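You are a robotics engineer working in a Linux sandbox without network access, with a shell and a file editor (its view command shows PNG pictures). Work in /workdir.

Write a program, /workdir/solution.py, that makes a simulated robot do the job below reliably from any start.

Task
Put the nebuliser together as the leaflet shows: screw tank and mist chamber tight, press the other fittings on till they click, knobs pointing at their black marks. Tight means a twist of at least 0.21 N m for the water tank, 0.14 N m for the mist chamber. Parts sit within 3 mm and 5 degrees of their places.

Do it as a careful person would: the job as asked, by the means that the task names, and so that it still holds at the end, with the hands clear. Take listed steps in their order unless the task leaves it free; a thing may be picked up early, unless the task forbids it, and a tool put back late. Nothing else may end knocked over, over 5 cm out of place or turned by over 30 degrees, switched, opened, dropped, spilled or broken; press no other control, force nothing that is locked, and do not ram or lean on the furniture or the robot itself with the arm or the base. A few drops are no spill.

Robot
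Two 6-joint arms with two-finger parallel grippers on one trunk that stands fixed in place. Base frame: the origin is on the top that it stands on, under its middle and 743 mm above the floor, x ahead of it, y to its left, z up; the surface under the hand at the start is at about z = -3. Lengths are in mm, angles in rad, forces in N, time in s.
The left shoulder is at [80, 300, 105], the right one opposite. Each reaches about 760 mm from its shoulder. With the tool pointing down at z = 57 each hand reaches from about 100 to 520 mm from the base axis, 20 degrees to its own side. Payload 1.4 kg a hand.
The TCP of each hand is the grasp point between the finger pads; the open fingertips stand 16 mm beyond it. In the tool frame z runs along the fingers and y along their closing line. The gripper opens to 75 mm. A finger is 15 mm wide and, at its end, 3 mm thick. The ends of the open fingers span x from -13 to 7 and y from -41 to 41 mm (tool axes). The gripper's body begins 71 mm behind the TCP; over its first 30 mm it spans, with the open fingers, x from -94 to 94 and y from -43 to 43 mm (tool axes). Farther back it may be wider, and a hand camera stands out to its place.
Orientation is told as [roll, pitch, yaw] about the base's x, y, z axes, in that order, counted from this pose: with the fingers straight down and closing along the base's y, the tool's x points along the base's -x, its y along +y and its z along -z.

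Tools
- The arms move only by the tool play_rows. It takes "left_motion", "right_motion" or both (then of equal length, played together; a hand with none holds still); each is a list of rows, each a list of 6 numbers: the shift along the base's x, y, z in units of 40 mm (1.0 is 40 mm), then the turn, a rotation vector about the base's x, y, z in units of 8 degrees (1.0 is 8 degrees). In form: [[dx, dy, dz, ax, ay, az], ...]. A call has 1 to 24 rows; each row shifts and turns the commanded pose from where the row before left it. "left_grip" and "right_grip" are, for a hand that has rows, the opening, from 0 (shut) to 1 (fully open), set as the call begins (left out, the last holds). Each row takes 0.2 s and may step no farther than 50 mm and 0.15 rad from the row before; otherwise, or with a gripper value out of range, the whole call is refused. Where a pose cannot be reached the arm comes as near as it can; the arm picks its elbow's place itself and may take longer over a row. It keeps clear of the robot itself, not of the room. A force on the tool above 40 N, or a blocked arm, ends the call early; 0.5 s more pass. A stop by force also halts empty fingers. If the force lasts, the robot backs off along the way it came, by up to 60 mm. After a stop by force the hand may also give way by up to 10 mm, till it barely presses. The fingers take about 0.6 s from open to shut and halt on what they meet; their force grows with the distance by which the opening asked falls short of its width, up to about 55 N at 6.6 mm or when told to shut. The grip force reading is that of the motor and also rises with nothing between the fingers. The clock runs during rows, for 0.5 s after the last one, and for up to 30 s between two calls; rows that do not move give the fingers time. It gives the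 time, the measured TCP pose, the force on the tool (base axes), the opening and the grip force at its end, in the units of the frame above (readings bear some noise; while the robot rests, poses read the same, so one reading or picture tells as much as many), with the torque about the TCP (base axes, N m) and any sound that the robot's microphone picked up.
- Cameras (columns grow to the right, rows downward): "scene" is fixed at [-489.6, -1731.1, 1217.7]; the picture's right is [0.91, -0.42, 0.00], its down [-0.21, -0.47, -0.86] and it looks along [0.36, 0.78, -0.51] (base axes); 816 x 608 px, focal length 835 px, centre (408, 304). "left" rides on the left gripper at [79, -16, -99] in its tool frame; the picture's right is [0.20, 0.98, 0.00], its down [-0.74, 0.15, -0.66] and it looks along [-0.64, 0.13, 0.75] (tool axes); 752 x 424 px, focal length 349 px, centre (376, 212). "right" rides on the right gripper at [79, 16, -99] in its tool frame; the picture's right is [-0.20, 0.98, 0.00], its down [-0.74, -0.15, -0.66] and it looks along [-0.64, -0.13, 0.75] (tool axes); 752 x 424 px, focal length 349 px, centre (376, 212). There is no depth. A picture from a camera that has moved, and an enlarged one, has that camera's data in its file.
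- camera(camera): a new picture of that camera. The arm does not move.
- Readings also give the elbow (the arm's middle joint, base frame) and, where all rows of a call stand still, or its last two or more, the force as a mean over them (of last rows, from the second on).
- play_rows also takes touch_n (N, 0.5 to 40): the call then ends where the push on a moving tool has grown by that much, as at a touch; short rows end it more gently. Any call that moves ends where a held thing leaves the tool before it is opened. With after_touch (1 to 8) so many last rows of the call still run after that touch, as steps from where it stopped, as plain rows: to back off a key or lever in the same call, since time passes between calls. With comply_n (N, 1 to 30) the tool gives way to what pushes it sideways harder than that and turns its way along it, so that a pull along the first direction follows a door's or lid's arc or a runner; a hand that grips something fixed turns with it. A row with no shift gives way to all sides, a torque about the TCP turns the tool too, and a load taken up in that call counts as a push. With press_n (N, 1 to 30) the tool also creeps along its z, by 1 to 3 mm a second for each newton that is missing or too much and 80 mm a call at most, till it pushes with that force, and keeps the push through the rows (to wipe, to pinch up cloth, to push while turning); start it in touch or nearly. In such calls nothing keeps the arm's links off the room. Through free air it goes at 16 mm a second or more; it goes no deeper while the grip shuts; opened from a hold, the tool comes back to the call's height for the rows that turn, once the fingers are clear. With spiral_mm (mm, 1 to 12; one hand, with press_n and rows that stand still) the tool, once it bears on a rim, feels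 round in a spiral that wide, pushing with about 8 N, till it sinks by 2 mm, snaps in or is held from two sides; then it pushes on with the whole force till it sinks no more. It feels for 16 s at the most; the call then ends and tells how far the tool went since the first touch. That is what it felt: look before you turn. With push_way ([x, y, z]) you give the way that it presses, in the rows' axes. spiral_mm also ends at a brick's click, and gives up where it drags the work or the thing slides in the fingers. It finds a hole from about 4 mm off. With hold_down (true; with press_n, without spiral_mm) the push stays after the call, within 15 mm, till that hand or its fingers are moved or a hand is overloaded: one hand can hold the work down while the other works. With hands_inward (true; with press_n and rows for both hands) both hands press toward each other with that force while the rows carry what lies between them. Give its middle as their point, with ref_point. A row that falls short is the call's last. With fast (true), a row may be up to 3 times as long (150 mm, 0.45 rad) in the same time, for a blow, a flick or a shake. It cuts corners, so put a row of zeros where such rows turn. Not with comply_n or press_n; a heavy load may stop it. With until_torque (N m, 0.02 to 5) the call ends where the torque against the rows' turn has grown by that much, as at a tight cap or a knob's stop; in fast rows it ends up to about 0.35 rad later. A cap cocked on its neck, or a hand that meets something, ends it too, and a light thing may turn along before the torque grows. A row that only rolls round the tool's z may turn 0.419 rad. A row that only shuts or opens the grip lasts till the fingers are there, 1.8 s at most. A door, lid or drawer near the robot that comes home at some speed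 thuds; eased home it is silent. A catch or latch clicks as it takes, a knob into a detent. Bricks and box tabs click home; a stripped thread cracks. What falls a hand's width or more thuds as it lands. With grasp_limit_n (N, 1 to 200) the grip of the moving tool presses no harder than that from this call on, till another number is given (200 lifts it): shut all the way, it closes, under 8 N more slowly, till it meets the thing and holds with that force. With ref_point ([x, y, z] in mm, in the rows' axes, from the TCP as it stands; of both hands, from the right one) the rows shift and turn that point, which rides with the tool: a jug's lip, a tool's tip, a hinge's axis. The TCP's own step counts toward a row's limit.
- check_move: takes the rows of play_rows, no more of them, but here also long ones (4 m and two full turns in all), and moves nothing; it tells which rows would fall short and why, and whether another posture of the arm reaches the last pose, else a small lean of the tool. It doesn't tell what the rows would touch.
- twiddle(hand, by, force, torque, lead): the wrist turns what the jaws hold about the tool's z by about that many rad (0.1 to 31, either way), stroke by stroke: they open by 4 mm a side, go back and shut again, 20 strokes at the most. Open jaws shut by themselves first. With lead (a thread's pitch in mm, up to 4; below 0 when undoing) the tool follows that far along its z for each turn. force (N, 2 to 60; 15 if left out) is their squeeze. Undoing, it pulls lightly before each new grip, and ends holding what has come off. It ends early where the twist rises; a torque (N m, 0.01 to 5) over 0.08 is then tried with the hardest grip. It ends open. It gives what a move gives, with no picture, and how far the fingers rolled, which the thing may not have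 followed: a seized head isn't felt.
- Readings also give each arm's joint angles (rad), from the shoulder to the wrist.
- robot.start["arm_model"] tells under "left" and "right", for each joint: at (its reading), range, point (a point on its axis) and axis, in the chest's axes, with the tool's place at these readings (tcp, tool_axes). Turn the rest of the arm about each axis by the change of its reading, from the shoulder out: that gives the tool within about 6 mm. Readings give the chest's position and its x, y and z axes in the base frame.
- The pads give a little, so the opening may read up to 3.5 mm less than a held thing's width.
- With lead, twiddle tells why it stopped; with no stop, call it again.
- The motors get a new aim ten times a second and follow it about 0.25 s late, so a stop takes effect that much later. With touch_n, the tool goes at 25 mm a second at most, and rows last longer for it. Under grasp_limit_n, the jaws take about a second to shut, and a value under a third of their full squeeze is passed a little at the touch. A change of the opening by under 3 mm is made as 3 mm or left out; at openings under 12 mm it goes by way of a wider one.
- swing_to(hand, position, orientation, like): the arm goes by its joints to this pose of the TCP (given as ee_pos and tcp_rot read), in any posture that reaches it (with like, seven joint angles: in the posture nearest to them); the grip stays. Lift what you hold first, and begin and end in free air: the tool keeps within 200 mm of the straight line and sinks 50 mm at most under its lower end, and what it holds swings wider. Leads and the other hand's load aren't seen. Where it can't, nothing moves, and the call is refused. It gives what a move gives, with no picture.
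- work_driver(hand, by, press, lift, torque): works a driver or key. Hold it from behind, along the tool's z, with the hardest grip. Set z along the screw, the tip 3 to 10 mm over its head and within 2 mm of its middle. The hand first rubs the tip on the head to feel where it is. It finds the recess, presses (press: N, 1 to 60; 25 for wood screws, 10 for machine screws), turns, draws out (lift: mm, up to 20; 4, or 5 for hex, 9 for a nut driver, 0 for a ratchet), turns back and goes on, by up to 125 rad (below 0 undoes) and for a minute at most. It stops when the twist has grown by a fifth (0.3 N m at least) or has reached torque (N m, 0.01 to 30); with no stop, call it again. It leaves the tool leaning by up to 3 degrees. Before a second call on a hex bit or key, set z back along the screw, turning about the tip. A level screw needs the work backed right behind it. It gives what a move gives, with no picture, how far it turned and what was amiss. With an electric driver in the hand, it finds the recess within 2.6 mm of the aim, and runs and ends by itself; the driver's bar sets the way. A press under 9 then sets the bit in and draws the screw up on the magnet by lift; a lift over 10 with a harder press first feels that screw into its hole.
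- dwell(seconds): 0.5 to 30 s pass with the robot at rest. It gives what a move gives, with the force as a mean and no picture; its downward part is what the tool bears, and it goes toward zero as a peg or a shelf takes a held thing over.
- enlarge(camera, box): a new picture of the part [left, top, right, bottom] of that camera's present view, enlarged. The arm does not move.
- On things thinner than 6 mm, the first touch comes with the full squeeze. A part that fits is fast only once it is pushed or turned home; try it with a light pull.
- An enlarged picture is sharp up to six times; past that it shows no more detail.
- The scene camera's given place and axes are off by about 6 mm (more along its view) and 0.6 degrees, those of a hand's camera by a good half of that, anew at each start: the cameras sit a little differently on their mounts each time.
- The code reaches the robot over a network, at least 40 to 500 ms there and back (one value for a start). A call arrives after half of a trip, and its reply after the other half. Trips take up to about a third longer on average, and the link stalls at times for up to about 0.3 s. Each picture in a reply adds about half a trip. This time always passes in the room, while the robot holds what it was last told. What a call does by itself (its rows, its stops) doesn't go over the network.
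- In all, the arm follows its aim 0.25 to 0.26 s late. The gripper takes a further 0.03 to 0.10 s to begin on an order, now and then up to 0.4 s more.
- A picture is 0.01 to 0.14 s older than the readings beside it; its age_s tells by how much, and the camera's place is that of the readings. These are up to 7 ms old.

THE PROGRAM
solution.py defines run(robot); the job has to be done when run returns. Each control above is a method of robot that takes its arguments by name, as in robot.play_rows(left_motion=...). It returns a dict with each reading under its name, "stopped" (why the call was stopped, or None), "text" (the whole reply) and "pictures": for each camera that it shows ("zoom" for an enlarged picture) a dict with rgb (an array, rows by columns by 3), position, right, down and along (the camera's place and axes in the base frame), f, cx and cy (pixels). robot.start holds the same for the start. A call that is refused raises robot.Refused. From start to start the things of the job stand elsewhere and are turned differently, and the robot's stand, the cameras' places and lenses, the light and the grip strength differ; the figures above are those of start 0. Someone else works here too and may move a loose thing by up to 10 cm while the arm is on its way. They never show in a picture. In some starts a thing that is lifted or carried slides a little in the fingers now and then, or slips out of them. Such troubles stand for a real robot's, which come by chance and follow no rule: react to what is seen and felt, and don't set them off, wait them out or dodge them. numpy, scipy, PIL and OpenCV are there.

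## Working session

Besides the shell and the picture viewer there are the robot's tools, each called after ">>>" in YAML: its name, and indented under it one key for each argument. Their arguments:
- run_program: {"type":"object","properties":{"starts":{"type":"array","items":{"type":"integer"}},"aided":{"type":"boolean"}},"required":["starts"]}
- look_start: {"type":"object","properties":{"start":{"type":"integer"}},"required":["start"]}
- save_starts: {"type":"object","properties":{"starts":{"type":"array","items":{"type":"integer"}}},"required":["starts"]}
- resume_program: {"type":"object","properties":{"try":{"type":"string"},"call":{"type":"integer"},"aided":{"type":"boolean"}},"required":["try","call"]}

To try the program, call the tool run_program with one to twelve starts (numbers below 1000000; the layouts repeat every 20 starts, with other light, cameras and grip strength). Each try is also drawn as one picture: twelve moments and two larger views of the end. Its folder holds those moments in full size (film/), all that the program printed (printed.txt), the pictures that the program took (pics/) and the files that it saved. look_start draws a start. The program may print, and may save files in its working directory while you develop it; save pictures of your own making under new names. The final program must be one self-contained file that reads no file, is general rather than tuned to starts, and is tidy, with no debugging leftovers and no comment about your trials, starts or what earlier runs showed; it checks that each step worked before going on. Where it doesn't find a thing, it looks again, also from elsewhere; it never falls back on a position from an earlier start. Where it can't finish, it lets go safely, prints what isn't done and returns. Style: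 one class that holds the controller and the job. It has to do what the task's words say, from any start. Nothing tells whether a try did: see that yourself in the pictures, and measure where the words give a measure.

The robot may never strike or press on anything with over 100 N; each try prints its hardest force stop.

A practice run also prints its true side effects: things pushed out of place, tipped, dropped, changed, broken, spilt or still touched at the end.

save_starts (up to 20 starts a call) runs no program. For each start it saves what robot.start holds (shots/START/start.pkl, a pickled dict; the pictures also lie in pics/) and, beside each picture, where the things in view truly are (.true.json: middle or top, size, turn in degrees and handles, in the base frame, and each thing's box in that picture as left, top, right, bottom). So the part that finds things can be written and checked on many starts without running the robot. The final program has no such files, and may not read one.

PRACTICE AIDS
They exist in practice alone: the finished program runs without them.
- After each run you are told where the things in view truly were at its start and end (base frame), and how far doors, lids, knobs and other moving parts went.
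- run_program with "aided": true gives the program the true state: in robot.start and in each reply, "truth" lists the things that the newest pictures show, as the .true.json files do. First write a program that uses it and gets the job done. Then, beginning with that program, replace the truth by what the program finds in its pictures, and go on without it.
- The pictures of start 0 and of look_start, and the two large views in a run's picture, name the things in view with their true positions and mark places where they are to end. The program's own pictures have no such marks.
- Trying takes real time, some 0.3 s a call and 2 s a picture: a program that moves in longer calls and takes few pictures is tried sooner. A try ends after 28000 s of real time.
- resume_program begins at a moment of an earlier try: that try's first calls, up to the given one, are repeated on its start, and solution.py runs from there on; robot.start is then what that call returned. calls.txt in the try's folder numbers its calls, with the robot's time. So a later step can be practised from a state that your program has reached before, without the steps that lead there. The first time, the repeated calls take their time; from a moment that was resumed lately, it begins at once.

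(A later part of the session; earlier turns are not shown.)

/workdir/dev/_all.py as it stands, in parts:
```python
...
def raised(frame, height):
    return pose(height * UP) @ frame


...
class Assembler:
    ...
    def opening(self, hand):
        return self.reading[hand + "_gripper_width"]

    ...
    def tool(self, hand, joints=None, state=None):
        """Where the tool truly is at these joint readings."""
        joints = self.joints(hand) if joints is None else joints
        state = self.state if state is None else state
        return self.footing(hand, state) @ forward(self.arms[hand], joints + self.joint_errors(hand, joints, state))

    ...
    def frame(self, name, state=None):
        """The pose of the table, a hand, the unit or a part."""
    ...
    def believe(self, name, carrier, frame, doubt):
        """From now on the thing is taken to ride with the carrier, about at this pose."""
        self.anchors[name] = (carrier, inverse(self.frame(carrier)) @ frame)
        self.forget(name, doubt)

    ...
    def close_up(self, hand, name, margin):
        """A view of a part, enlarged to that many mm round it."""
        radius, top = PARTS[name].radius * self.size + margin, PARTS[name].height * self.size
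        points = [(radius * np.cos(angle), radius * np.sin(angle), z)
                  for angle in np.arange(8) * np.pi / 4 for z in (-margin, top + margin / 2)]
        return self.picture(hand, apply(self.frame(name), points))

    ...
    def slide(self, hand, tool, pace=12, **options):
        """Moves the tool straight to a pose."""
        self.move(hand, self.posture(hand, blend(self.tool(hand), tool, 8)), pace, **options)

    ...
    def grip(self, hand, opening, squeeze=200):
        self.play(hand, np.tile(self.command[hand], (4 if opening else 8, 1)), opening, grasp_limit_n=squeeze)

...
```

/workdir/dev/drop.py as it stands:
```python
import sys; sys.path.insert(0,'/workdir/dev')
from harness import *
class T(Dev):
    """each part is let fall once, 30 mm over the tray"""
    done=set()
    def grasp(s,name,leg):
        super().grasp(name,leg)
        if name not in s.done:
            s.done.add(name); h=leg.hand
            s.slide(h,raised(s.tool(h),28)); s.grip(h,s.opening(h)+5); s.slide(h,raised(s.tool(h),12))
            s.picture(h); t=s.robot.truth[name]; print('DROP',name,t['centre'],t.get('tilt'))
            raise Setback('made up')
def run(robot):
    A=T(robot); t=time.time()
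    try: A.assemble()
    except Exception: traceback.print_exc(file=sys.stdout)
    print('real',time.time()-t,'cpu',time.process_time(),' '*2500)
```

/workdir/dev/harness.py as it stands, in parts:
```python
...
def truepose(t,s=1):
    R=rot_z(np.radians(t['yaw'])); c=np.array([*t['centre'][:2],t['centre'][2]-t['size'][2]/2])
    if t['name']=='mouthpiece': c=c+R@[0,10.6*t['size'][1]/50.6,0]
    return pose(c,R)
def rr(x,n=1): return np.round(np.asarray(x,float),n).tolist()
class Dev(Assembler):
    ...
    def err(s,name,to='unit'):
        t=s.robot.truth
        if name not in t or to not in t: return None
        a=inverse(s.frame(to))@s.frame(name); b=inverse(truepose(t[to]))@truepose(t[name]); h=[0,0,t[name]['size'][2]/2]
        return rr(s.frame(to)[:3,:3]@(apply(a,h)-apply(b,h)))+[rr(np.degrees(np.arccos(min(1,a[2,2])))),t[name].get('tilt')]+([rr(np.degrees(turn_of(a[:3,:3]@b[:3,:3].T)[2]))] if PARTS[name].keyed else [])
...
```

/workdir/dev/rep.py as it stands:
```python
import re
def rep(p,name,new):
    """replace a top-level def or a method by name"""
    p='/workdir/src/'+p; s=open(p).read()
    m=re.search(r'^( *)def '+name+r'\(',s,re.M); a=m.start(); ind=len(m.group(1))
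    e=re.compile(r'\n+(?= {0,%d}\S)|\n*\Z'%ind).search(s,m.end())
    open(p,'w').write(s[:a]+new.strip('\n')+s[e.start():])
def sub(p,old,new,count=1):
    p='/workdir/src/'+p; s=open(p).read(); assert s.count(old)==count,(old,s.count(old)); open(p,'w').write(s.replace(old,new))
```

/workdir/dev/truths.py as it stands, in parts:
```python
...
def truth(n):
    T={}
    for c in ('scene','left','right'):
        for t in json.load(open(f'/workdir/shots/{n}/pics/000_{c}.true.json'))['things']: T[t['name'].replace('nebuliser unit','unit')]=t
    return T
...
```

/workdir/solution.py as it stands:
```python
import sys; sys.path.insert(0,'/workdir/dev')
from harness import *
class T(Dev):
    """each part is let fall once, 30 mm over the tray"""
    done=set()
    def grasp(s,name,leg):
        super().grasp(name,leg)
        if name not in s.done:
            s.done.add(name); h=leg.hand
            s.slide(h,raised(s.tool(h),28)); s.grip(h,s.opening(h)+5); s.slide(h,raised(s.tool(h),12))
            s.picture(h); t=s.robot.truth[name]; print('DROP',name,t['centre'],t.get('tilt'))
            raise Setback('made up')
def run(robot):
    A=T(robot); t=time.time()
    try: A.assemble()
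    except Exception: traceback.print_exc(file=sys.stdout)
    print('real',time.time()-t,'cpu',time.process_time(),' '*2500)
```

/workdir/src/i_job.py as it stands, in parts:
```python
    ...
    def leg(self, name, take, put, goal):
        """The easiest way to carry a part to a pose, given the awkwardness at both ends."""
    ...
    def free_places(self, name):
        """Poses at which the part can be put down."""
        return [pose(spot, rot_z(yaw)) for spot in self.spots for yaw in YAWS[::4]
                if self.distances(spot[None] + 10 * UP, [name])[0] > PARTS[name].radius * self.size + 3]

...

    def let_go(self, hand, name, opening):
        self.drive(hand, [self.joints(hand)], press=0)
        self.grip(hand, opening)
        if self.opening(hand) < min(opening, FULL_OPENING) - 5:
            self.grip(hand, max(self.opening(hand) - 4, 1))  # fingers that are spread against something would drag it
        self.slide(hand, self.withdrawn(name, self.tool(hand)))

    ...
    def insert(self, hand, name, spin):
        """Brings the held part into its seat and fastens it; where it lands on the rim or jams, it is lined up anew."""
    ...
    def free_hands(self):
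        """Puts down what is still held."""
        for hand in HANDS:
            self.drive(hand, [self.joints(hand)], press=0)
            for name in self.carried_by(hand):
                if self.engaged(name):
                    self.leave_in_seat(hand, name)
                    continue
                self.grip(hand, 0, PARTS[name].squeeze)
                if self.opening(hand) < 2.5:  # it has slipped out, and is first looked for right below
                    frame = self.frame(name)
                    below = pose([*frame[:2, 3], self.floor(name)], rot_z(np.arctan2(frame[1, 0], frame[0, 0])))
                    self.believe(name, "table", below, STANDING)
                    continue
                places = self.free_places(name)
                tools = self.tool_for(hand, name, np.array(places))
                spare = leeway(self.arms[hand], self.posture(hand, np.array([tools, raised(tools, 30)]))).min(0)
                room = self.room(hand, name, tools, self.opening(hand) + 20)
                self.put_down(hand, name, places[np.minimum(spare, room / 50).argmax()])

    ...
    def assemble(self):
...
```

>>> run_program:
  starts: [90,91,92,93,94,95]
  aided: true

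```text
start 90: the program ran to its end; ended at 1689 s after 853 calls; force stops 0; side effects: none; picture: runs/038_start90/film.png
truly, at the start (base frame, mm): nebuliser unit middle [263.0, 63.0, 25.0], turned 34.0 degrees; dose cup middle [225.0, 268.0, 14.0], turned -88.0 degrees; mist baffle middle [285.0, 332.0, 22.0], turned -88.0 degrees; water tank middle [344.0, 390.0, 16.0], turned -88.0 degrees; mist chamber middle [221.0, 391.0, 27.0], turned -88.0 degrees; pleated tube middle [348.0, 272.0, 17.0], turned -88.0 degrees; mouthpiece middle [362.0, -154.0, 11.0], turned -88.0 degrees; filter cover middle [249.0, -153.0, 11.0], turned -88.0 degrees; battery pack middle [375.0, -277.0, 20.0], turned -68.0 degrees; timer knob middle [231.0, -297.0, 3.0], turned -63.0 degrees; mist knob middle [303.0, -293.0, 3.0], turned -123.0 degrees; chamber tray middle [285.0, 327.0, -2.0], turned -88.0 degrees; controls tray middle [303.0, -223.0, -3.0], turned -88.0 degrees; nebuliser leaflet middle [534.0, 69.0, 123.0], turned -89.0 degrees
truly, at the end (base frame, mm): nebuliser unit middle [262.0, 63.0, 25.0], turned 34.0 degrees; dose cup middle [208.0, 26.0, 78.0], turned -81.0 degrees; mist baffle middle [208.0, 26.0, 89.0], turned -107.0 degrees; water tank middle [208.0, 26.0, 63.0], turned -89.0 degrees; mist chamber middle [208.0, 26.0, 108.0], turned -36.0 degrees; pleated tube middle [208.0, 26.0, 148.0], turned -83.0 degrees; mouthpiece middle [214.0, 17.0, 174.0], turned 34.0 degrees; filter cover middle [255.0, 95.0, 58.0], turned -136.0 degrees; battery pack middle [310.0, 132.0, 67.0], turned 34.0 degrees; timer knob middle [292.0, 41.0, 51.0], turned 34.0 degrees; mist knob middle [347.0, 78.0, 51.0], turned 35.0 degrees; chamber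 tray middle [285.0, 327.0, -2.0], turned -88.0 degrees; controls tray middle [303.0, -223.0, -3.0], turned -88.0 degrees; nebuliser leaflet middle [534.0, 69.0, 123.0], turned -89.0 degrees

start 91: the program ran to its end; ended at 3127 s after 1500 calls; force stops 0; side effects: none; picture: runs/038_start91/film.png
truly, at the start (base frame, mm): nebuliser unit middle [351.0, 107.0, 24.0], turned 68.0 degrees; dose cup middle [352.0, 365.0, 13.0], turned -101.0 degrees; mist baffle middle [419.0, 410.0, 21.0], turned -101.0 degrees; air filter middle [217.0, -161.0, 8.0], turned -100.0 degrees; water tank middle [485.0, 451.0, 15.0], turned -101.0 degrees; mist chamber middle [374.0, 477.0, 25.0], turned -101.0 degrees; pleated tube middle [465.0, 343.0, 16.0], turned -101.0 degrees; mouthpiece middle [350.0, -117.0, 10.0], turned -100.0 degrees; filter cover middle [239.0, -92.0, 10.0], turned -100.0 degrees; battery pack middle [336.0, -241.0, 19.0], turned -80.0 degrees; timer knob middle [192.0, -230.0, 3.0], turned -75.0 degrees; mist knob middle [263.0, -241.0, 3.0], turned -135.0 degrees; chamber tray middle [418.0, 406.0, -1.0], turned -101.0 degrees; controls tray middle [277.0, -172.0, -3.0], turned -100.0 degrees; nebuliser leaflet middle [579.0, 37.0, 124.0], turned -104.0 degrees
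truly, at the end (base frame, mm): nebuliser unit middle [355.0, 108.0, 24.0], turned 61.0 degrees; dose cup middle [326.0, 55.0, 72.0], turned -100.0 degrees; mist baffle middle [326.0, 55.0, 83.0], turned -105.0 degrees; water tank middle [326.0, 55.0, 59.0], turned 129.0 degrees; mist chamber middle [326.0, 55.0, 100.0], turned 116.0 degrees; pleated tube middle [326.0, 55.0, 138.0], turned 143.0 degrees; mouthpiece middle [330.0, -119.0, 8.0], turned -85.0 degrees; filter cover middle [335.0, 132.0, 54.0], turned -84.0 degrees; battery pack middle [365.0, 185.0, 63.0], turned 61.0 degrees; mist knob middle [418.0, 156.0, 48.0], turned 62.0 degrees; controls tray middle [278.0, -172.0, -3.0], turned -100.0 degrees; chamber tray middle [418.0, 406.0, -1.0], turned -101.0 degrees; nebuliser leaflet middle [579.0, 37.0, 124.0], turned -104.0 degrees

start 92: the program ran to its end; ended at 1514 s after 709 calls; force stops 0; side effects: none; picture: runs/038_start92/film.png
truly, at the start (base frame, mm): nebuliser unit middle [307.0, 53.0, 29.0], turned -20.0 degrees; dose cup middle [320.0, 289.0, 17.0], turned -99.0 degrees; mist baffle middle [392.0, 342.0, 26.0], turned -99.0 degrees; air filter middle [249.0, -198.0, 12.0], turned -99.0 degrees; water tank middle [464.0, 389.0, 19.0], turned -99.0 degrees; mist chamber middle [340.0, 414.0, 31.0], turned -99.0 degrees; pleated tube middle [445.0, 270.0, 21.0], turned -99.0 degrees; mouthpiece middle [372.0, -154.0, 14.0], turned -99.0 degrees; filter cover middle [269.0, -132.0, 14.0], turned -99.0 degrees; battery pack middle [362.0, -269.0, 23.0], turned -79.0 degrees; mist knob middle [294.0, -271.0, 7.0], turned -134.0 degrees; chamber tray middle [392.0, 337.0, 2.0], turned -99.0 degrees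; controls tray middle [306.0, -207.0, 0.0], turned -99.0 degrees; nebuliser leaflet middle [592.0, 41.0, 126.0], turned -97.0 degrees
truly, at the end (base frame, mm): nebuliser unit middle [307.0, 53.0, 29.0], turned -20.0 degrees; dose cup middle [244.0, 77.0, 83.0], turned -95.0 degrees; mist baffle middle [369.0, 342.0, 13.0], turned -88.0 degrees; air filter middle [249.0, -198.0, 12.0], turned -99.0 degrees; water tank middle [244.0, 76.0, 68.0], turned -38.0 degrees; mist chamber middle [340.0, 414.0, 31.0], turned -99.0 degrees; pleated tube middle [445.0, 270.0, 21.0], turned -99.0 degrees; battery pack middle [362.0, -269.0, 23.0], turned -79.0 degrees; timer knob middle [227.0, -263.0, 7.0], turned -74.0 degrees; mist knob middle [294.0, -271.0, 7.0], turned -134.0 degrees; controls tray middle [306.0, -207.0, 0.0], turned -99.0 degrees; chamber tray middle [392.0, 337.0, 2.0], turned -99.0 degrees

start 93: the program ran to its end; ended at 1897 s after 854 calls; force stops 0; side effects: none; picture: runs/038_start93/film.png
truly, at the start (base frame, mm): nebuliser unit middle [330.0, 126.0, 27.0], turned 45.0 degrees; dose cup middle [327.0, 365.0, 17.0], turned -112.0 degrees; mist baffle middle [401.0, 396.0, 25.0], turned -112.0 degrees; air filter middle [234.0, -158.0, 12.0], turned -102.0 degrees; water tank middle [472.0, 422.0, 19.0], turned -112.0 degrees; mist chamber middle [370.0, 469.0, 29.0], turned -112.0 degrees; pleated tube middle [431.0, 322.0, 20.0], turned -112.0 degrees; mouthpiece middle [357.0, -120.0, 15.0], turned -102.0 degrees; filter cover middle [256.0, -95.0, 14.0], turned -102.0 degrees; battery pack middle [342.0, -233.0, 23.0], turned -82.0 degrees; timer knob middle [209.0, -221.0, 8.0], turned -77.0 degrees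; mist knob middle [275.0, -232.0, 8.0], turned -137.0 degrees; chamber tray middle [399.0, 391.0, 3.0], turned -112.0 degrees; controls tray middle [289.0, -169.0, 2.0], turned -102.0 degrees; nebuliser leaflet middle [581.0, 56.0, 128.0], turned -101.0 degrees
truly, at the end (base frame, mm): nebuliser unit middle [329.0, 125.0, 27.0], turned 44.0 degrees; dose cup middle [286.0, 83.0, 76.0], turned -106.0 degrees; mist baffle middle [285.0, 84.0, 86.0], turned -114.0 degrees; water tank middle [286.0, 83.0, 63.0], turned -60.0 degrees; mist chamber middle [286.0, 83.0, 103.0], turned 138.0 degrees; pleated tube middle [286.0, 83.0, 140.0], turned -98.0 degrees; mouthpiece middle [293.0, 76.0, 164.0], turned 43.0 degrees; filter cover middle [318.0, 153.0, 58.0], turned -69.0 degrees; battery pack middle [361.0, 195.0, 66.0], turned 44.0 degrees; timer knob middle [360.0, 110.0, 52.0], turned 44.0 degrees; mist knob middle [403.0, 151.0, 52.0], turned 45.0 degrees; chamber tray middle [399.0, 392.0, 3.0], turned -112.0 degrees; controls tray middle [289.0, -169.0, 2.0], turned -102.0 degrees; nebuliser leaflet middle [581.0, 56.0, 128.0], turned -101.0 degrees

start 94: the program ran to its end; ended at 1438 s after 765 calls; force stops 0; side effects: none; picture: runs/038_start94/film.png
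truly, at the start (base frame, mm): nebuliser unit middle [271.0, 37.0, 30.0], turned 172.0 degrees; dose cup middle [206.0, 258.0, 19.0], turned -79.0 degrees; mist baffle middle [252.0, 328.0, 27.0], turned -79.0 degrees; air filter middle [294.0, -262.0, 14.0], turned -80.0 degrees; water tank middle [299.0, 393.0, 21.0], turned -79.0 degrees; mist chamber middle [182.0, 374.0, 32.0], turned -79.0 degrees; pleated tube middle [321.0, 282.0, 22.0], turned -79.0 degrees; mouthpiece middle [408.0, -172.0, 16.0], turned -80.0 degrees; filter cover middle [292.0, -187.0, 16.0], turned -80.0 degrees; battery pack middle [439.0, -297.0, 25.0], turned -60.0 degrees; timer knob middle [294.0, -338.0, 9.0], turned -55.0 degrees; mist knob middle [368.0, -323.0, 9.0], turned -115.0 degrees; controls tray middle [357.0, -251.0, 3.0], turned -80.0 degrees; chamber tray middle [253.0, 323.0, 4.0], turned -79.0 degrees; nebuliser leaflet middle [546.0, 61.0, 129.0], turned -80.0 degrees
truly, at the end (base frame, mm): nebuliser unit middle [271.0, 38.0, 30.0], turned 172.0 degrees; dose cup middle [333.0, 29.0, 80.0], turned -58.0 degrees; mist baffle middle [370.0, 319.0, 14.0], turned -68.0 degrees; air filter middle [294.0, -262.0, 14.0], turned -80.0 degrees; water tank middle [334.0, 29.0, 66.0], turned 178.0 degrees; mist chamber middle [182.0, 374.0, 32.0], turned -79.0 degrees; pleated tube middle [321.0, 282.0, 22.0], turned -79.0 degrees; mouthpiece middle [408.0, -172.0, 16.0], turned -80.0 degrees; filter cover middle [292.0, -187.0, 16.0], turned -80.0 degrees; battery pack middle [439.0, -297.0, 25.0], turned -60.0 degrees; timer knob middle [294.0, -338.0, 9.0], turned -55.0 degrees; mist knob middle [368.0, -323.0, 9.0], turned -115.0 degrees; chamber tray middle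 [253.0, 323.0, 4.0], turned -79.0 degrees; controls tray middle [357.0, -251.0, 3.0], turned -80.0 degrees; nebuliser leaflet middle [546.0, 61.0, 129.0], turned -80.0 degrees

start 95: the program ran to its end; ended at 1992 s after 1024 calls; force stops 1, the hardest at 40 N; side effects: none; picture: runs/038_start95/film.png
truly, at the start (base frame, mm): nebuliser unit middle [298.0, 93.0, 26.0], turned 161.0 degrees; dose cup middle [345.0, 335.0, 15.0], turned -96.0 degrees; mist baffle middle [407.0, 384.0, 23.0], turned -96.0 degrees; air filter middle [216.0, -176.0, 11.0], turned -103.0 degrees; water tank middle [468.0, 429.0, 17.0], turned -96.0 degrees; mist chamber middle [358.0, 446.0, 27.0], turned -96.0 degrees; pleated tube middle [456.0, 323.0, 19.0], turned -96.0 degrees; mouthpiece middle [350.0, -138.0, 13.0], turned -103.0 degrees; filter cover middle [242.0, -109.0, 13.0], turned -103.0 degrees; battery pack middle [332.0, -260.0, 21.0], turned -83.0 degrees; timer knob middle [188.0, -244.0, 6.0], turned -78.0 degrees; mist knob middle [259.0, -257.0, 6.0], turned -138.0 degrees; chamber tray middle [406.0, 380.0, 1.0], turned -96.0 degrees; controls tray middle [276.0, -190.0, 0.0], turned -103.0 degrees; nebuliser leaflet middle [571.0, 25.0, 127.0], turned -103.0 degrees
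truly, at the end (base frame, mm): nebuliser unit middle [303.0, 98.0, 26.0], turned 157.0 degrees; dose cup middle [358.0, 75.0, 73.0], turned -76.0 degrees; mist baffle middle [358.0, 75.0, 83.0], turned -95.0 degrees; water tank middle [358.0, 75.0, 60.0], turned 84.0 degrees; mist chamber middle [358.0, 75.0, 100.0], turned 140.0 degrees; pleated tube middle [358.0, 75.0, 137.0], turned 157.0 degrees; mouthpiece middle [362.0, 84.0, 160.0], turned 158.0 degrees; filter cover middle [282.0, 77.0, 55.0], turned -134.0 degrees; battery pack middle [228.0, 100.0, 64.0], turned 157.0 degrees; timer knob middle [306.0, 132.0, 49.0], turned 157.0 degrees; mist knob middle [251.0, 155.0, 49.0], turned 157.0 degrees; controls tray middle [276.0, -190.0, 0.0], turned -103.0 degrees; chamber tray middle [406.0, 380.0, 1.0], turned -96.0 degrees
```

```bash
cd /workdir; for s in 90 91 92 93 94 95; do echo == $s; grep -h "DROP\|^Stopped\|^[a-z ]*: \|Traceback" runs/038_start$s/printed.txt | grep -v "made up" | cut -c1-150; done
```

```text
== 90
DROP water tank [336.0, 388.0, 16.0] 0
DROP dose cup [225.0, 270.0, 14.0] 0
DROP mist baffle [285.0, 334.0, 22.0] 0
DROP mist chamber [219.0, 391.0, 27.0] 0
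DROP air filter [240.0, -225.0, 9.0] 0
DROP battery pack [368.0, -268.0, 20.0] 0
DROP filter cover [251.0, -151.0, 11.0] 0
DROP timer knob [231.0, -296.0, 3.0] 0
DROP mist knob [297.0, -294.0, 3.0] 0
DROP pleated tube [348.0, 274.0, 17.0] 0
DROP mouthpiece [361.0, -154.0, 11.0] 0
== 91
DROP water tank [490.0, 452.0, 15.0] 0
DROP dose cup [353.0, 364.0, 13.0] 0
DROP mist baffle [339.0, 431.0, 21.0] 0
DROP mist chamber [376.0, 476.0, 25.0] 0
DROP air filter [215.0, -161.0, 8.0] 0
DROP battery pack [330.0, -240.0, 19.0] 0
DROP filter cover [245.0, -101.0, 10.0] 0
DROP timer knob [190.0, -230.0, 3.0] 0
DROP mist knob [245.0, -247.0, 3.0] 0
DROP pleated tube [463.0, 346.0, 16.0] 0
DROP mouthpiece [330.0, -120.0, 8.0] 48
mouthpiece: not found: mouthpiece
mouthpiece: not found: mouthpiece
mouthpiece: not found: mouthpiece
mouthpiece: not found: mouthpiece
mouthpiece: not found: mouthpiece
mouthpiece: not found: mouthpiece
mouthpiece: not found: mouthpiece
Stopped: the mouthpiece can't be fitted. Not fitted: mouthpiece.
== 92
DROP water tank [461.0, 389.0, 19.0] 0
DROP dose cup [320.0, 288.0, 17.0] 0
DROP mist baffle [369.0, 342.0, 13.0] 88
mist baffle: not found: mist baffle
mist baffle: not found: mist baffle
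mist baffle: not found: mist baffle
mist baffle: not found: mist baffle
mist baffle: not found: mist baffle
mist baffle: not found: mist baffle
mist baffle: not found: mist baffle
Stopped: the mist baffle can't be fitted. Not fitted: mist baffle, mist chamber, air filter, battery pack, filter cover, timer knob, mist knob, pleate
== 93
DROP water tank [476.0, 420.0, 19.0] 0
DROP dose cup [327.0, 365.0, 17.0] 0
DROP mist baffle [400.0, 397.0, 25.0] 0
DROP mist chamber [369.0, 469.0, 29.0] 0
DROP air filter [233.0, -158.0, 12.0] 0
DROP battery pack [346.0, -232.0, 23.0] 0
DROP filter cover [261.0, -91.0, 14.0] 0
DROP timer knob [198.0, -232.0, 8.0] 0
DROP mist knob [274.0, -233.0, 8.0] 0
DROP pleated tube [432.0, 323.0, 20.0] 0
DROP mouthpiece [357.0, -120.0, 15.0] 0
== 94
water tank: the water tank isn't where it was
DROP water tank [252.0, 390.0, 21.0] 0
DROP dose cup [202.0, 260.0, 19.0] 0
DROP mist baffle [370.0, 319.0, 14.0] 80
mist baffle: not found: mist baffle
mist baffle: not found: mist baffle
mist baffle: not found: mist baffle
mist baffle: not found: mist baffle
mist baffle: not found: mist baffle
mist baffle: not found: mist baffle
mist baffle: not found: mist baffle
Stopped: the mist baffle can't be fitted. Not fitted: mist baffle, mist chamber, air filter, battery pack, filter cover, timer knob, mist knob, pleate
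== 95
DROP water tank [456.0, 426.0, 17.0] 0
DROP dose cup [348.0, 334.0, 15.0] 0
DROP mist baffle [409.0, 385.0, 23.0] 0
DROP mist chamber [358.0, 445.0, 27.0] 0
mist chamber: the left arm was stopped (stopped in row 9 (left hand): the force on the tool passed its limit at 40 N (the readings are from after the 
DROP air filter [215.0, -177.0, 11.0] 0
air filter: the air filter isn't where it was
DROP battery pack [327.0, -264.0, 21.0] 0
DROP filter cover [242.0, -107.0, 13.0] 0
DROP timer knob [216.0, -238.0, 6.0] 0
DROP mist knob [260.0, -259.0, 6.0] 0
DROP pleated tube [458.0, 323.0, 19.0] 0
DROP mouthpiece [351.0, -139.0, 13.0] 0
```

```bash
cd /workdir; grep -n -B32 -A40 "passed its limit" runs/038_start95/printed.txt | cut -c1-170 | head -100
```

```text
206-  plan mist baffle left cost 0.64 tilt 20.0 w 11.2  0.1 s
207-   fit #259 left ['mist baffle'] q 0.79 s 1.1
208-   fit #259 left ['mist baffle'] q 0.78 s 0.6
209-   fit #269 left ['mist baffle'] q 0.75 s 0.2
210-   fit #269 left ['mist baffle'] q 0.76 s 0.1
211-   fit #271 left ['mist baffle'] q 0.73 s 1.5
212-   fit #271 left ['mist baffle'] q 0.73 s 0.1
213-   fit #272 left ['unit', 'water tank', 'dose cup'] q 0.79 s 0.8
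214-   fit #272 left ['unit', 'water tank', 'dose cup'] q 0.80 s 0.6
215-   fit #281 left ['mist baffle'] q 0.68 s 0.3
216-   fit #281 left ['mist baffle'] q 0.69 s 0.1
217-   fit #281 left ['unit', 'water tank', 'dose cup'] q 0.79 s 1.1
218-   fit #290 left ['mist baffle'] q 0.70 s 0.2
219-   fit #290 left ['mist baffle'] q 0.70 s 0.0
220-   fit #290 left ['unit', 'water tank', 'dose cup'] q 0.79 s 1.7
221-   fit #299 left ['mist baffle'] q 0.71 s 0.2
222-   fit #299 left ['mist baffle'] q 0.72 s 0.0
223-   fit #299 left ['unit', 'water tank', 'dose cup'] q 0.79 s 1.1
224-  ALIGN mist baffle err [0.6, -0.6, 0.7, 0.3, 0] off seat [0.4, -1.2, 38.4] yaw 113.0 tilt 0
225-   fit #304 left ['unit', 'water tank', 'dose cup'] q 0.78 s 1.5
226-   fit #304 left ['unit', 'water tank', 'dose cup'] q 0.78 s 1.1
227-   fit #304 left ['mist baffle'] q 0.59 s 2.4
228-   fit #304 left ['mist baffle'] q 0.60 s 0.6
229-  END mist baffle True off seat [1.4, -0.8, -0.4] yaw 113.0 tilt 0 unit [302.0, 97.0] 158.0 | seen [0.5, -0.6, -0.1] [0.4, 0.6, -0.0]
230-== attempt mist chamber @304 t=603.3
231-   fit #306 left ['mist chamber'] q 0.74 s 2.4
232-   fit #306 left ['mist chamber'] q 0.74 s 1.0
233-  plan mist chamber left cost 0.21 tilt 20.0 w 55.4  0.1 s
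234-   fit #308 left ['mist chamber'] q 0.78 s 0.9
235-   fit #308 left ['mist chamber'] q 0.79 s 0.6
236-DROP mist chamber [358.0, 445.0, 27.0] 0
237-mist chamber: made up
238:   #317 stopped in row 9 (left hand): the force on the tool passed its limit at 40 N (the readings are from after the stop); the commanded pose is now the measured on
239:mist chamber: the left arm was stopped (stopped in row 9 (left hand): the force on the tool passed its limit at 40 N (the readings are from after the stop); the comma
240-   fit #322 left ['mist chamber'] q 0.25 s 4.5
241-   fit #322 left ['mist chamber'] q 0.00 s 10.0
242-   fit #331 left ['unit', 'water tank', 'dose cup'] q 0.77 s 0.7
243-   fit #331 left ['unit', 'water tank', 'dose cup'] q 0.77 s 0.3
244-== attempt mist chamber @331 t=649.5
245-   fit #333 left ['mist chamber'] q 0.75 s 1.1
246-   fit #333 left ['mist chamber'] q 0.75 s 0.9
247-  plan mist chamber left cost 0.55 tilt 20.0 w 55.4  0.1 s
248-   fit #335 left ['mist chamber'] q 0.77 s 1.5
249-   fit #335 left ['mist chamber'] q 0.76 s 0.7
250-   fit #347 left ['mist chamber'] q 0.75 s 0.4
251-   fit #347 left ['mist chamber'] q 0.75 s 0.1
252-   fit #349 left ['mist chamber'] q 0.73 s 0.4
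253-   fit #349 left ['mist chamber'] q 0.73 s 0.0
254-   fit #350 left ['unit', 'water tank', 'dose cup'] q 0.74 s 0.9
255-   fit #350 left ['unit', 'water tank', 'dose cup'] q 0.74 s 0.9
256-   fit #359 left ['mist chamber'] q 0.72 s 0.2
257-   fit #359 left ['mist chamber'] q 0.73 s 0.0
258-   fit #359 left ['unit', 'water tank', 'dose cup'] q 0.75 s 1.5
259-   fit #366 left ['mist chamber'] q 0.72 s 0.1
260-   fit #366 left ['mist chamber'] q 0.73 s 0.0
261-   fit #366 left ['unit', 'water tank', 'dose cup'] q 0.76 s 1.5
262-  ALIGN mist chamber err [1.0, -0.6, 1.2, 0.2, 0] off seat [1.0, 0.2, 44.3] yaw 105.0 tilt 0
263-   fit #368 left ['mist chamber'] q 0.75 s 0.1
264-   fit #368 left ['mist chamber'] q 0.75 s 0.0
265-   fit #369 left ['unit', 'water tank', 'dose cup'] q 0.81 s 1.2
266-   fit #369 left ['unit', 'water tank', 'dose cup'] q 0.82 s 0.9
267-   fit #378 left ['mist chamber'] q 0.75 s 0.1
268-   fit #378 left ['mist chamber'] q 0.75 s 0.0
269-   fit #378 left ['unit', 'water tank', 'dose cup'] q 0.81 s 1.6
270-  ALIGN mist chamber err [0.8, -0.2, 0.5, 0.5, 0] off seat [1.0, 0.2, 14.1] yaw 105.0 tilt 0
271-     press 5.0 [0.6, 0.1, 3.3] F [0.0, -0.6, 5.1] Tz 0.0 w 53.3
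272-     turn 0.074 False 4.0 [0.6, -0.1, 3.4] F [-1.2, -0.1, 2.2] Tz 0.12 w 53.3
273-     turn 0.607 True 39.0 [0.2, -0.3, 2.9] F [-3.1, 1.7, 2.7] Tz 0.13 w 53.3
274-     turn 0.410 True 62.0 [0.1, -0.3, 3.0] F [-4.4, 1.7, 3.1] Tz 0.07 w 53.3
275-     turn 0.070 False 66.0 [0.3, 0.8, 1.5] F [2.3, -4.7, 4.8] Tz 0.1 w 53.6
276-   #398 stopped in row 3 (left hand): the torque grew by the amount asked; the commanded pose is now the measured one ['stopped in row 3 (left hand): the torque grew 
277-     turn 0.005 True 68.0 [0.4, 0.1, 1.8] F [0.8, 0.0, 0.2] Tz -0.02 w 53.6
278-     turn 0.070 False 72.0 [0.3, 1.4, 1.4] F [2.4, -3.0, 3.6] Tz 0.08 w 53.6
279-     turn 0.607 True 106.0 [0.2, -0.2, 0.9] F [2.6, -3.7, 4.4] Tz 0.07 w 53.6
```

```bash
cd /workdir/dev; export OMP_NUM_THREADS=1 OPENBLAS_NUM_THREADS=1; python - <<'E'
from rep import sub
sub('i_job.py','''    def let_go(self, hand, name, opening):
''','''    def find_load(self, hand, name):
        """Looks for a part that may have slid far down in the fingers. If it doesn't show, it is taken not to have."""
        view, held = self.close_up(hand, name, 40), self.frame(name)
        for sunk in (*np.arange(0, PARTS[name].height - PARTS[name].hold, 6), 0):
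            self.believe(name, hand, raised(held, -sunk), GRASPED)
            if self.fit(view, [name], SLID):
                return

    def let_go(self, hand, name, opening):
''')
sub('i_job.py','''                    continue
                places = self.free_places(name)
''','''                    continue
                self.find_load(hand, name)
                places = self.free_places(name)
''')
E
cat > slid.py <<'E'
import sys; sys.path.insert(0,'/workdir/dev')
from harness import *
class T(Dev):
    """each part is once held much higher than is believed"""
    done=set()
    def grasp(s,name,leg):
        super().grasp(name,leg)
        if name not in s.done:
            s.done.add(name); h=leg.hand; p=PARTS[name]
            x=np.random.default_rng().uniform(5,min(32,(p.height-p.hold)*s.size-3))
            s.grip(h,s.opening(h)+8); s.slide(h,raised(s.tool(h),x),5); s.grip(h,0,p.squeeze)
            print('SLID',name,rr(x),s.opening(h))
    def find_load(s,h,name):
        super().find_load(h,name); print('FOUND',name,s.err(name), rr(s.frame(name)[:3,3]), rr(truepose(s.robot.truth[name])[:3,3]))
def run(robot):
    A=T(robot); t=time.time()
    try: A.assemble()
    except Exception: traceback.print_exc(file=sys.stdout)
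    print('real',time.time()-t,'cpu',time.process_time(),' '*2500)
E
cp slid.py ../solution.py; grep -n "GOOD_FIT\b.*=" ../src/c_vision.py; awk 'length>120' ../src/*.py
```

```text
4:FAIR_FIT, GOOD_FIT, SURE_FIT = 0.38, 0.45, 0.53
```

>>> run_program:
  starts: [96,97,98,99,80]
  aided: true

```text
start 96: the program ran to its end; ended at 353 s after 151 calls; force stops 0; side effects: nb cup is still touched; picture: runs/039_start96/film.png
truly, at the start (base frame, mm): nebuliser unit middle [317.0, 2.0, 28.0], turned 169.0 degrees; dose cup middle [305.0, 222.0, 18.0], turned -99.0 degrees; mist baffle middle [371.0, 269.0, 25.0], turned -99.0 degrees; air filter middle [236.0, -286.0, 13.0], turned -96.0 degrees; water tank middle [437.0, 312.0, 20.0], turned -99.0 degrees; mist chamber middle [324.0, 336.0, 30.0], turned -99.0 degrees; pleated tube middle [419.0, 203.0, 21.0], turned -99.0 degrees; mouthpiece middle [366.0, -233.0, 15.0], turned -96.0 degrees; filter cover middle [255.0, -216.0, 15.0], turned -96.0 degrees; battery pack middle [361.0, -357.0, 24.0], turned -76.0 degrees; timer knob middle [216.0, -356.0, 8.0], turned -71.0 degrees; mist knob middle [288.0, -362.0, 8.0], turned -131.0 degrees; chamber tray middle [370.0, 265.0, 3.0], turned -99.0 degrees; controls tray middle [298.0, -293.0, 2.0], turned -96.0 degrees; nebuliser leaflet middle [575.0, -20.0, 128.0], turned -98.0 degrees
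truly, at the end (base frame, mm): nebuliser unit middle [319.0, 6.0, 28.0], turned 166.0 degrees; dose cup middle [305.0, 221.0, 18.0], turned -99.0 degrees; mist baffle middle [371.0, 269.0, 25.0], turned -99.0 degrees; air filter middle [236.0, -286.0, 13.0], turned -96.0 degrees; water tank middle [378.0, -9.0, 64.0], turned -106.0 degrees; mist chamber middle [324.0, 336.0, 30.0], turned -99.0 degrees; pleated tube middle [419.0, 203.0, 21.0], turned -99.0 degrees; mouthpiece middle [366.0, -233.0, 15.0], turned -96.0 degrees; filter cover middle [255.0, -216.0, 15.0], turned -96.0 degrees; battery pack middle [361.0, -357.0, 24.0], turned -76.0 degrees; timer knob middle [216.0, -356.0, 8.0], turned -71.0 degrees; mist knob middle [288.0, -362.0, 8.0], turned -131.0 degrees; chamber tray middle [370.0, 265.0, 3.0], turned -99.0 degrees; controls tray middle [298.0, -293.0, 2.0], turned -96.0 degrees; nebuliser leaflet middle [575.0, -20.0, 128.0], turned -98.0 degrees

start 97: the program ran to its end; ended at 376 s after 165 calls; force stops 0; side effects: nb cup is still touched; picture: runs/039_start97/film.png
truly, at the start (base frame, mm): nebuliser unit middle [257.0, 3.0, 31.0], turned -167.0 degrees; dose cup middle [234.0, 207.0, 21.0], turned -78.0 degrees; mist baffle middle [277.0, 275.0, 28.0], turned -78.0 degrees; air filter middle [354.0, -285.0, 16.0], turned -73.0 degrees; water tank middle [321.0, 338.0, 23.0], turned -78.0 degrees; mist chamber middle [209.0, 319.0, 33.0], turned -78.0 degrees; pleated tube middle [345.0, 232.0, 24.0], turned -78.0 degrees; mouthpiece middle [446.0, -190.0, 18.0], turned -73.0 degrees; filter cover middle [343.0, -217.0, 18.0], turned -73.0 degrees; battery pack middle [488.0, -299.0, 26.0], turned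 -53.0 degrees; timer knob middle [363.0, -353.0, 11.0], turned -48.0 degrees; mist knob middle [427.0, -331.0, 11.0], turned -108.0 degrees; controls tray middle [410.0, -267.0, 5.0], turned -73.0 degrees; chamber tray middle [278.0, 271.0, 6.0], turned -78.0 degrees; nebuliser leaflet middle [542.0, 141.0, 131.0], turned -77.0 degrees
truly, at the end (base frame, mm): nebuliser unit middle [255.0, 7.0, 31.0], turned -173.0 degrees; dose cup middle [234.0, 208.0, 21.0], turned -78.0 degrees; mist baffle middle [277.0, 275.0, 28.0], turned -78.0 degrees; air filter middle [354.0, -285.0, 16.0], turned -73.0 degrees; water tank middle [315.0, 15.0, 67.0], turned 170.0 degrees; mist chamber middle [209.0, 319.0, 33.0], turned -78.0 degrees; pleated tube middle [345.0, 232.0, 24.0], turned -78.0 degrees; mouthpiece middle [446.0, -190.0, 18.0], turned -73.0 degrees; filter cover middle [343.0, -217.0, 18.0], turned -73.0 degrees; battery pack middle [488.0, -299.0, 26.0], turned -53.0 degrees; timer knob middle [363.0, -353.0, 11.0], turned -48.0 degrees; mist knob middle [427.0, -331.0, 11.0], turned -108.0 degrees; chamber tray middle [278.0, 271.0, 6.0], turned -78.0 degrees; controls tray middle [410.0, -267.0, 5.0], turned -73.0 degrees; nebuliser leaflet middle [542.0, 141.0, 131.0], turned -77.0 degrees

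start 98: the program ran to its end; ended at 357 s after 165 calls; force stops 0; side effects: nb cup is still touched; picture: runs/039_start98/film.png
truly, at the start (base frame, mm): nebuliser unit middle [261.0, -18.0, 26.0], turned 38.0 degrees; dose cup middle [218.0, 240.0, 16.0], turned -76.0 degrees; mist baffle middle [260.0, 309.0, 23.0], turned -76.0 degrees; air filter middle [318.0, -264.0, 11.0], turned -78.0 degrees; water tank middle [303.0, 373.0, 17.0], turned -76.0 degrees; mist chamber middle [192.0, 351.0, 28.0], turned -76.0 degrees; pleated tube middle [329.0, 267.0, 19.0], turned -76.0 degrees; mouthpiece middle [420.0, -178.0, 13.0], turned -78.0 degrees; filter cover middle [314.0, -195.0, 13.0], turned -78.0 degrees; battery pack middle [452.0, -292.0, 21.0], turned -58.0 degrees; timer knob middle [321.0, -334.0, 6.0], turned -53.0 degrees; mist knob middle [387.0, -318.0, 6.0], turned -113.0 degrees; controls tray middle [376.0, -252.0, 0.0], turned -78.0 degrees; chamber tray middle [261.0, 304.0, 1.0], turned -76.0 degrees; nebuliser leaflet middle [548.0, 97.0, 126.0], turned -76.0 degrees
truly, at the end (base frame, mm): nebuliser unit middle [268.0, -23.0, 26.0], turned 29.0 degrees; dose cup middle [218.0, 240.0, 16.0], turned -76.0 degrees; mist baffle middle [260.0, 309.0, 23.0], turned -76.0 degrees; air filter middle [318.0, -264.0, 11.0], turned -78.0 degrees; water tank middle [215.0, -52.0, 61.0], turned 150.0 degrees; mist chamber middle [192.0, 351.0, 28.0], turned -76.0 degrees; pleated tube middle [329.0, 267.0, 19.0], turned -76.0 degrees; mouthpiece middle [420.0, -178.0, 13.0], turned -78.0 degrees; filter cover middle [314.0, -195.0, 13.0], turned -78.0 degrees; battery pack middle [452.0, -292.0, 21.0], turned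 -58.0 degrees; timer knob middle [321.0, -334.0, 6.0], turned -53.0 degrees; mist knob middle [387.0, -318.0, 6.0], turned -113.0 degrees; chamber tray middle [261.0, 304.0, 1.0], turned -76.0 degrees; controls tray middle [376.0, -252.0, 0.0], turned -78.0 degrees; nebuliser leaflet middle [548.0, 97.0, 126.0], turned -76.0 degrees

start 99: the program ran to its end; ended at 409 s after 192 calls; force stops 0; side effects: nb cup is still touched; picture: runs/039_start99/film.png
truly, at the start (base frame, mm): nebuliser unit middle [277.0, -107.0, 24.0], turned 49.0 degrees; dose cup middle [214.0, 127.0, 14.0], turned -78.0 degrees; mist baffle middle [260.0, 197.0, 21.0], turned -78.0 degrees; air filter middle [326.0, -384.0, 9.0], turned -77.0 degrees; water tank middle [307.0, 262.0, 16.0], turned -78.0 degrees; mist chamber middle [190.0, 243.0, 26.0], turned -78.0 degrees; pleated tube middle [329.0, 151.0, 17.0], turned -78.0 degrees; mouthpiece middle [428.0, -295.0, 11.0], turned -77.0 degrees; filter cover middle [321.0, -314.0, 11.0], turned -77.0 degrees; battery pack middle [463.0, -409.0, 20.0], turned -57.0 degrees; timer knob middle [330.0, -455.0, 4.0], turned -52.0 degrees; mist knob middle [398.0, -437.0, 4.0], turned -112.0 degrees; controls tray middle [385.0, -371.0, -2.0], turned -77.0 degrees; chamber tray middle [261.0, 192.0, -1.0], turned -78.0 degrees; nebuliser leaflet middle [557.0, -50.0, 124.0], turned -77.0 degrees
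truly, at the end (base frame, mm): nebuliser unit middle [277.0, -106.0, 24.0], turned 49.0 degrees; dose cup middle [276.0, 127.0, 14.0], turned -80.0 degrees; mist baffle middle [260.0, 197.0, 21.0], turned -78.0 degrees; air filter middle [326.0, -384.0, 9.0], turned -77.0 degrees; water tank middle [235.0, -154.0, 61.0], turned -140.0 degrees; mist chamber middle [190.0, 243.0, 26.0], turned -78.0 degrees; pleated tube middle [329.0, 151.0, 17.0], turned -78.0 degrees; mouthpiece middle [428.0, -295.0, 11.0], turned -77.0 degrees; filter cover middle [321.0, -314.0, 11.0], turned -77.0 degrees; battery pack middle [463.0, -409.0, 20.0], turned -57.0 degrees; timer knob middle [330.0, -455.0, 4.0], turned -52.0 degrees; mist knob middle [398.0, -437.0, 4.0], turned -112.0 degrees; chamber tray middle [261.0, 192.0, -1.0], turned -78.0 degrees; controls tray middle [385.0, -371.0, -2.0], turned -77.0 degrees; nebuliser leaflet middle [557.0, -50.0, 124.0], turned -77.0 degrees

start 80: the program ran to its end; ended at 339 s after 146 calls; force stops 0; side effects: nb cup is still touched; picture: runs/039_start80/film.png
truly, at the start (base frame, mm): nebuliser unit middle [307.0, -32.0, 28.0], turned 91.0 degrees; dose cup middle [240.0, 210.0, 18.0], turned -82.0 degrees; mist baffle middle [288.0, 272.0, 26.0], turned -82.0 degrees; air filter middle [261.0, -301.0, 14.0], turned -86.0 degrees; water tank middle [336.0, 330.0, 20.0], turned -82.0 degrees; mist chamber middle [225.0, 320.0, 30.0], turned -82.0 degrees; pleated tube middle [350.0, 225.0, 21.0], turned -82.0 degrees; mouthpiece middle [376.0, -228.0, 16.0], turned -86.0 degrees; filter cover middle [266.0, -231.0, 16.0], turned -86.0 degrees; battery pack middle [393.0, -348.0, 24.0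], turned -66.0 degrees; timer knob middle [254.0, -372.0, 10.0], turned -61.0 degrees; mist knob middle [324.0, -365.0, 10.0], turned -121.0 degrees; controls tray middle [321.0, -297.0, 4.0], turned -86.0 degrees; chamber tray middle [288.0, 268.0, 4.0], turned -82.0 degrees; nebuliser leaflet middle [542.0, 16.0, 130.0], turned -87.0 degrees
truly, at the end (base frame, mm): nebuliser unit middle [307.0, -32.0, 28.0], turned 91.0 degrees; dose cup middle [240.0, 211.0, 18.0], turned -82.0 degrees; mist baffle middle [288.0, 272.0, 26.0], turned -82.0 degrees; air filter middle [261.0, -301.0, 14.0], turned -86.0 degrees; water tank middle [308.0, -91.0, 63.0], turned 177.0 degrees; mist chamber middle [225.0, 320.0, 30.0], turned -82.0 degrees; pleated tube middle [350.0, 225.0, 21.0], turned -82.0 degrees; mouthpiece middle [376.0, -228.0, 16.0], turned -86.0 degrees; filter cover middle [266.0, -231.0, 16.0], turned -86.0 degrees; battery pack middle [393.0, -348.0, 24.0], turned -66.0 degrees; timer knob middle [254.0, -372.0, 10.0], turned -61.0 degrees; mist knob middle [324.0, -365.0, 10.0], turned -121.0 degrees; chamber tray middle [288.0, 268.0, 4.0], turned -82.0 degrees; controls tray middle [321.0, -297.0, 4.0], turned -86.0 degrees; nebuliser leaflet middle [542.0, 16.0, 130.0], turned -87.0 degrees
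```

```bash
cd /workdir; tail -12 runs/039_start80/printed.txt | cut -c1-200; for s in 96 97 98 99 80; do echo == $s; grep -h "SLID\|FOUND\|END\|^Stopped\|^[a-z ]*: " runs/039_start$s/printed.txt | cut -c1-170; done
```

```text
    s.mark('attempt '+name); r=super().attempt(name); o=s.off_seat(name)
                               ~~~~~~~~~~~~~~~^^^^^^
  File "/workdir/dev/_all.py", line 1617, in attempt
    self.grasp(name, leg)
    ~~~~~~~~~~^^^^^^^^^^^
  File "solution.py", line 10, in grasp
    x=np.random.default_rng().uniform(5,min(32,(p.height-p.hold)*s.size-3))
  File "numpy/random/_generator.pyx", line 1098, in numpy.random._generator.Generator.uniform
  File "numpy/random/_common.pyx", line 635, in numpy.random._common.cont
  File "numpy/random/_common.pyx", line 433, in numpy.random._common.check_constraint
ValueError: high - low < 0
real 355.4303560256958 cpu 41.481509439                                                                                                                                                                 
== 96
SLID water tank 15.0 51.5
  END water tank True off seat [0.6, 0.3, 0.5] yaw 88.0 tilt 0 unit [319.0, 6.0] 166.0 | seen [0.0, 0.0, 0.5] [0.4, 0.2, 0.0]
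    try: A.assemble()
== 97
SLID water tank 8.6 51.3
  END water tank True off seat [0.1, -0.7, 0.6] yaw -17.0 tilt 0 unit [255.0, 7.0] -173.0 | seen [-0.2, -0.1, 0.4] [-0.2, 0.5, -0.0]
    try: A.assemble()
== 98
SLID water tank 14.2 50.4
  END water tank True off seat [0.3, 0.3, -0.4] yaw 121.0 tilt 0 unit [268.0, -23.0] 29.0 | seen [0.2, 0.0, 0.5] [0.0, -0.5, -0.0]
    try: A.assemble()
== 99
SLID water tank 18.3 49.8
  END water tank True off seat [-0.9, 0.2, 0.9] yaw 171.0 tilt 0 unit [277.0, -106.0] 49.0 | seen [0.1, 0.2, 0.9] [-0.3, 0.1, 0.0]
dose cup: the dose cup isn't where it was
    try: A.assemble()
== 80
SLID water tank 10.6 50.2
  END water tank True off seat [0.3, 0.0, 0.8] yaw 86.0 tilt 0 unit [307.0, -32.0] 91.0 | seen [0.0, 0.0, 0.6] [0.1, 0.4, -0.0]
    try: A.assemble()
```

```bash
cd /workdir; export OMP_NUM_THREADS=1 OPENBLAS_NUM_THREADS=1; cat dev/tw.py; python dev/tw.py 039 | cut -c1-400;  python dev/tw.py 038 | cut -c1-400
```

```text
import sys,glob,re
for pat in sys.argv[1:]:
  for d in sorted(glob.glob(f'/workdir/runs/{pat}*')):
    seq=[]
    for l in open(d+'/printed.txt'):
        m=re.match(r'\s+turn (\S+) (True|False) (\S+) .* Tz (\S+)',l)
        if m: seq.append((float(m[1]),m[2]=='True',float(m[3]),float(m[4])))
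        elif l.startswith('  END') and seq:
            tail=[]
            for g,e,t,z in seq[::-1]:
                if t<seq[-1][2]-32: break
                tail.append(f'{"e" if e else ""}{g*1000:.0f}/{z*100:.0f}')
            early=[(g,z) for g,e,t,z in seq if t<seq[-1][2]-32 and not e and (g<0.05 or z>0.3)]
            print(d.split('/')[-1][1:3],d.split('start')[1],l.split()[2][:4],int(seq[-1][2]),' '.join(tail[::-1]),'| early',' '.join(f'{g*1000:.0f}/{z*100:.0f}' for g,z in early)); seq=[]
39 80 tank 388 e611/12 e375/-1 40/42 40/49 28/62 12/75 | early 
39 96 tank 325 e496/2 53/30 53/36 46/35 46/44 42/41 39/44 42/47 25/63 21/66 14/76 | early 
39 97 tank 410 67/16 e518/106 3/86 | early 
39 98 tank 404 65/21 e541/73 16/68 | early 
39 99 tank 344 e595/32 49/33 45/35 42/35 37/46 39/43 40/45 23/54 2/78 | early 
38 90 tank 346 e262/0 62/33 54/40 56/37 46/45 48/43 46/46 11/72 | early 
38 90 cham 605 e561/-2 57/35 52/30 46/37 21/64 17/65 | early 
38 91 tank 373 e604/17 e510/116 -1/100 | early 
38 91 cham 491 e607/9 e20/-3 61/23 65/23 56/29 49/32 47/34 49/33 55/37 4/84 | early 
38 92 tank 303 e594/28 53/31 43/35 45/38 38/48 35/45 37/45 34/52 31/47 3/75 | early 
38 93 tank 308 e608/4 e61/5 63/24 57/27 57/27 50/36 49/42 42/44 42/45 44/43 39/50 13/66 | early 
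38 93 cham 456 e621/11 e478/-10 12/85 | early 
38 94 tank 351 e254/-6 57/24 50/28 48/35 45/36 41/40 39/41 37/41 36/40 11/77 | early 
38 95 tank 421 e583/31 44/28 42/39 36/37 30/44 30/42 31/42 32/46 32/46 16/55 | early 
38 95 cham 489 e595/27 55/33 49/39 51/30 12/77 | early 
```

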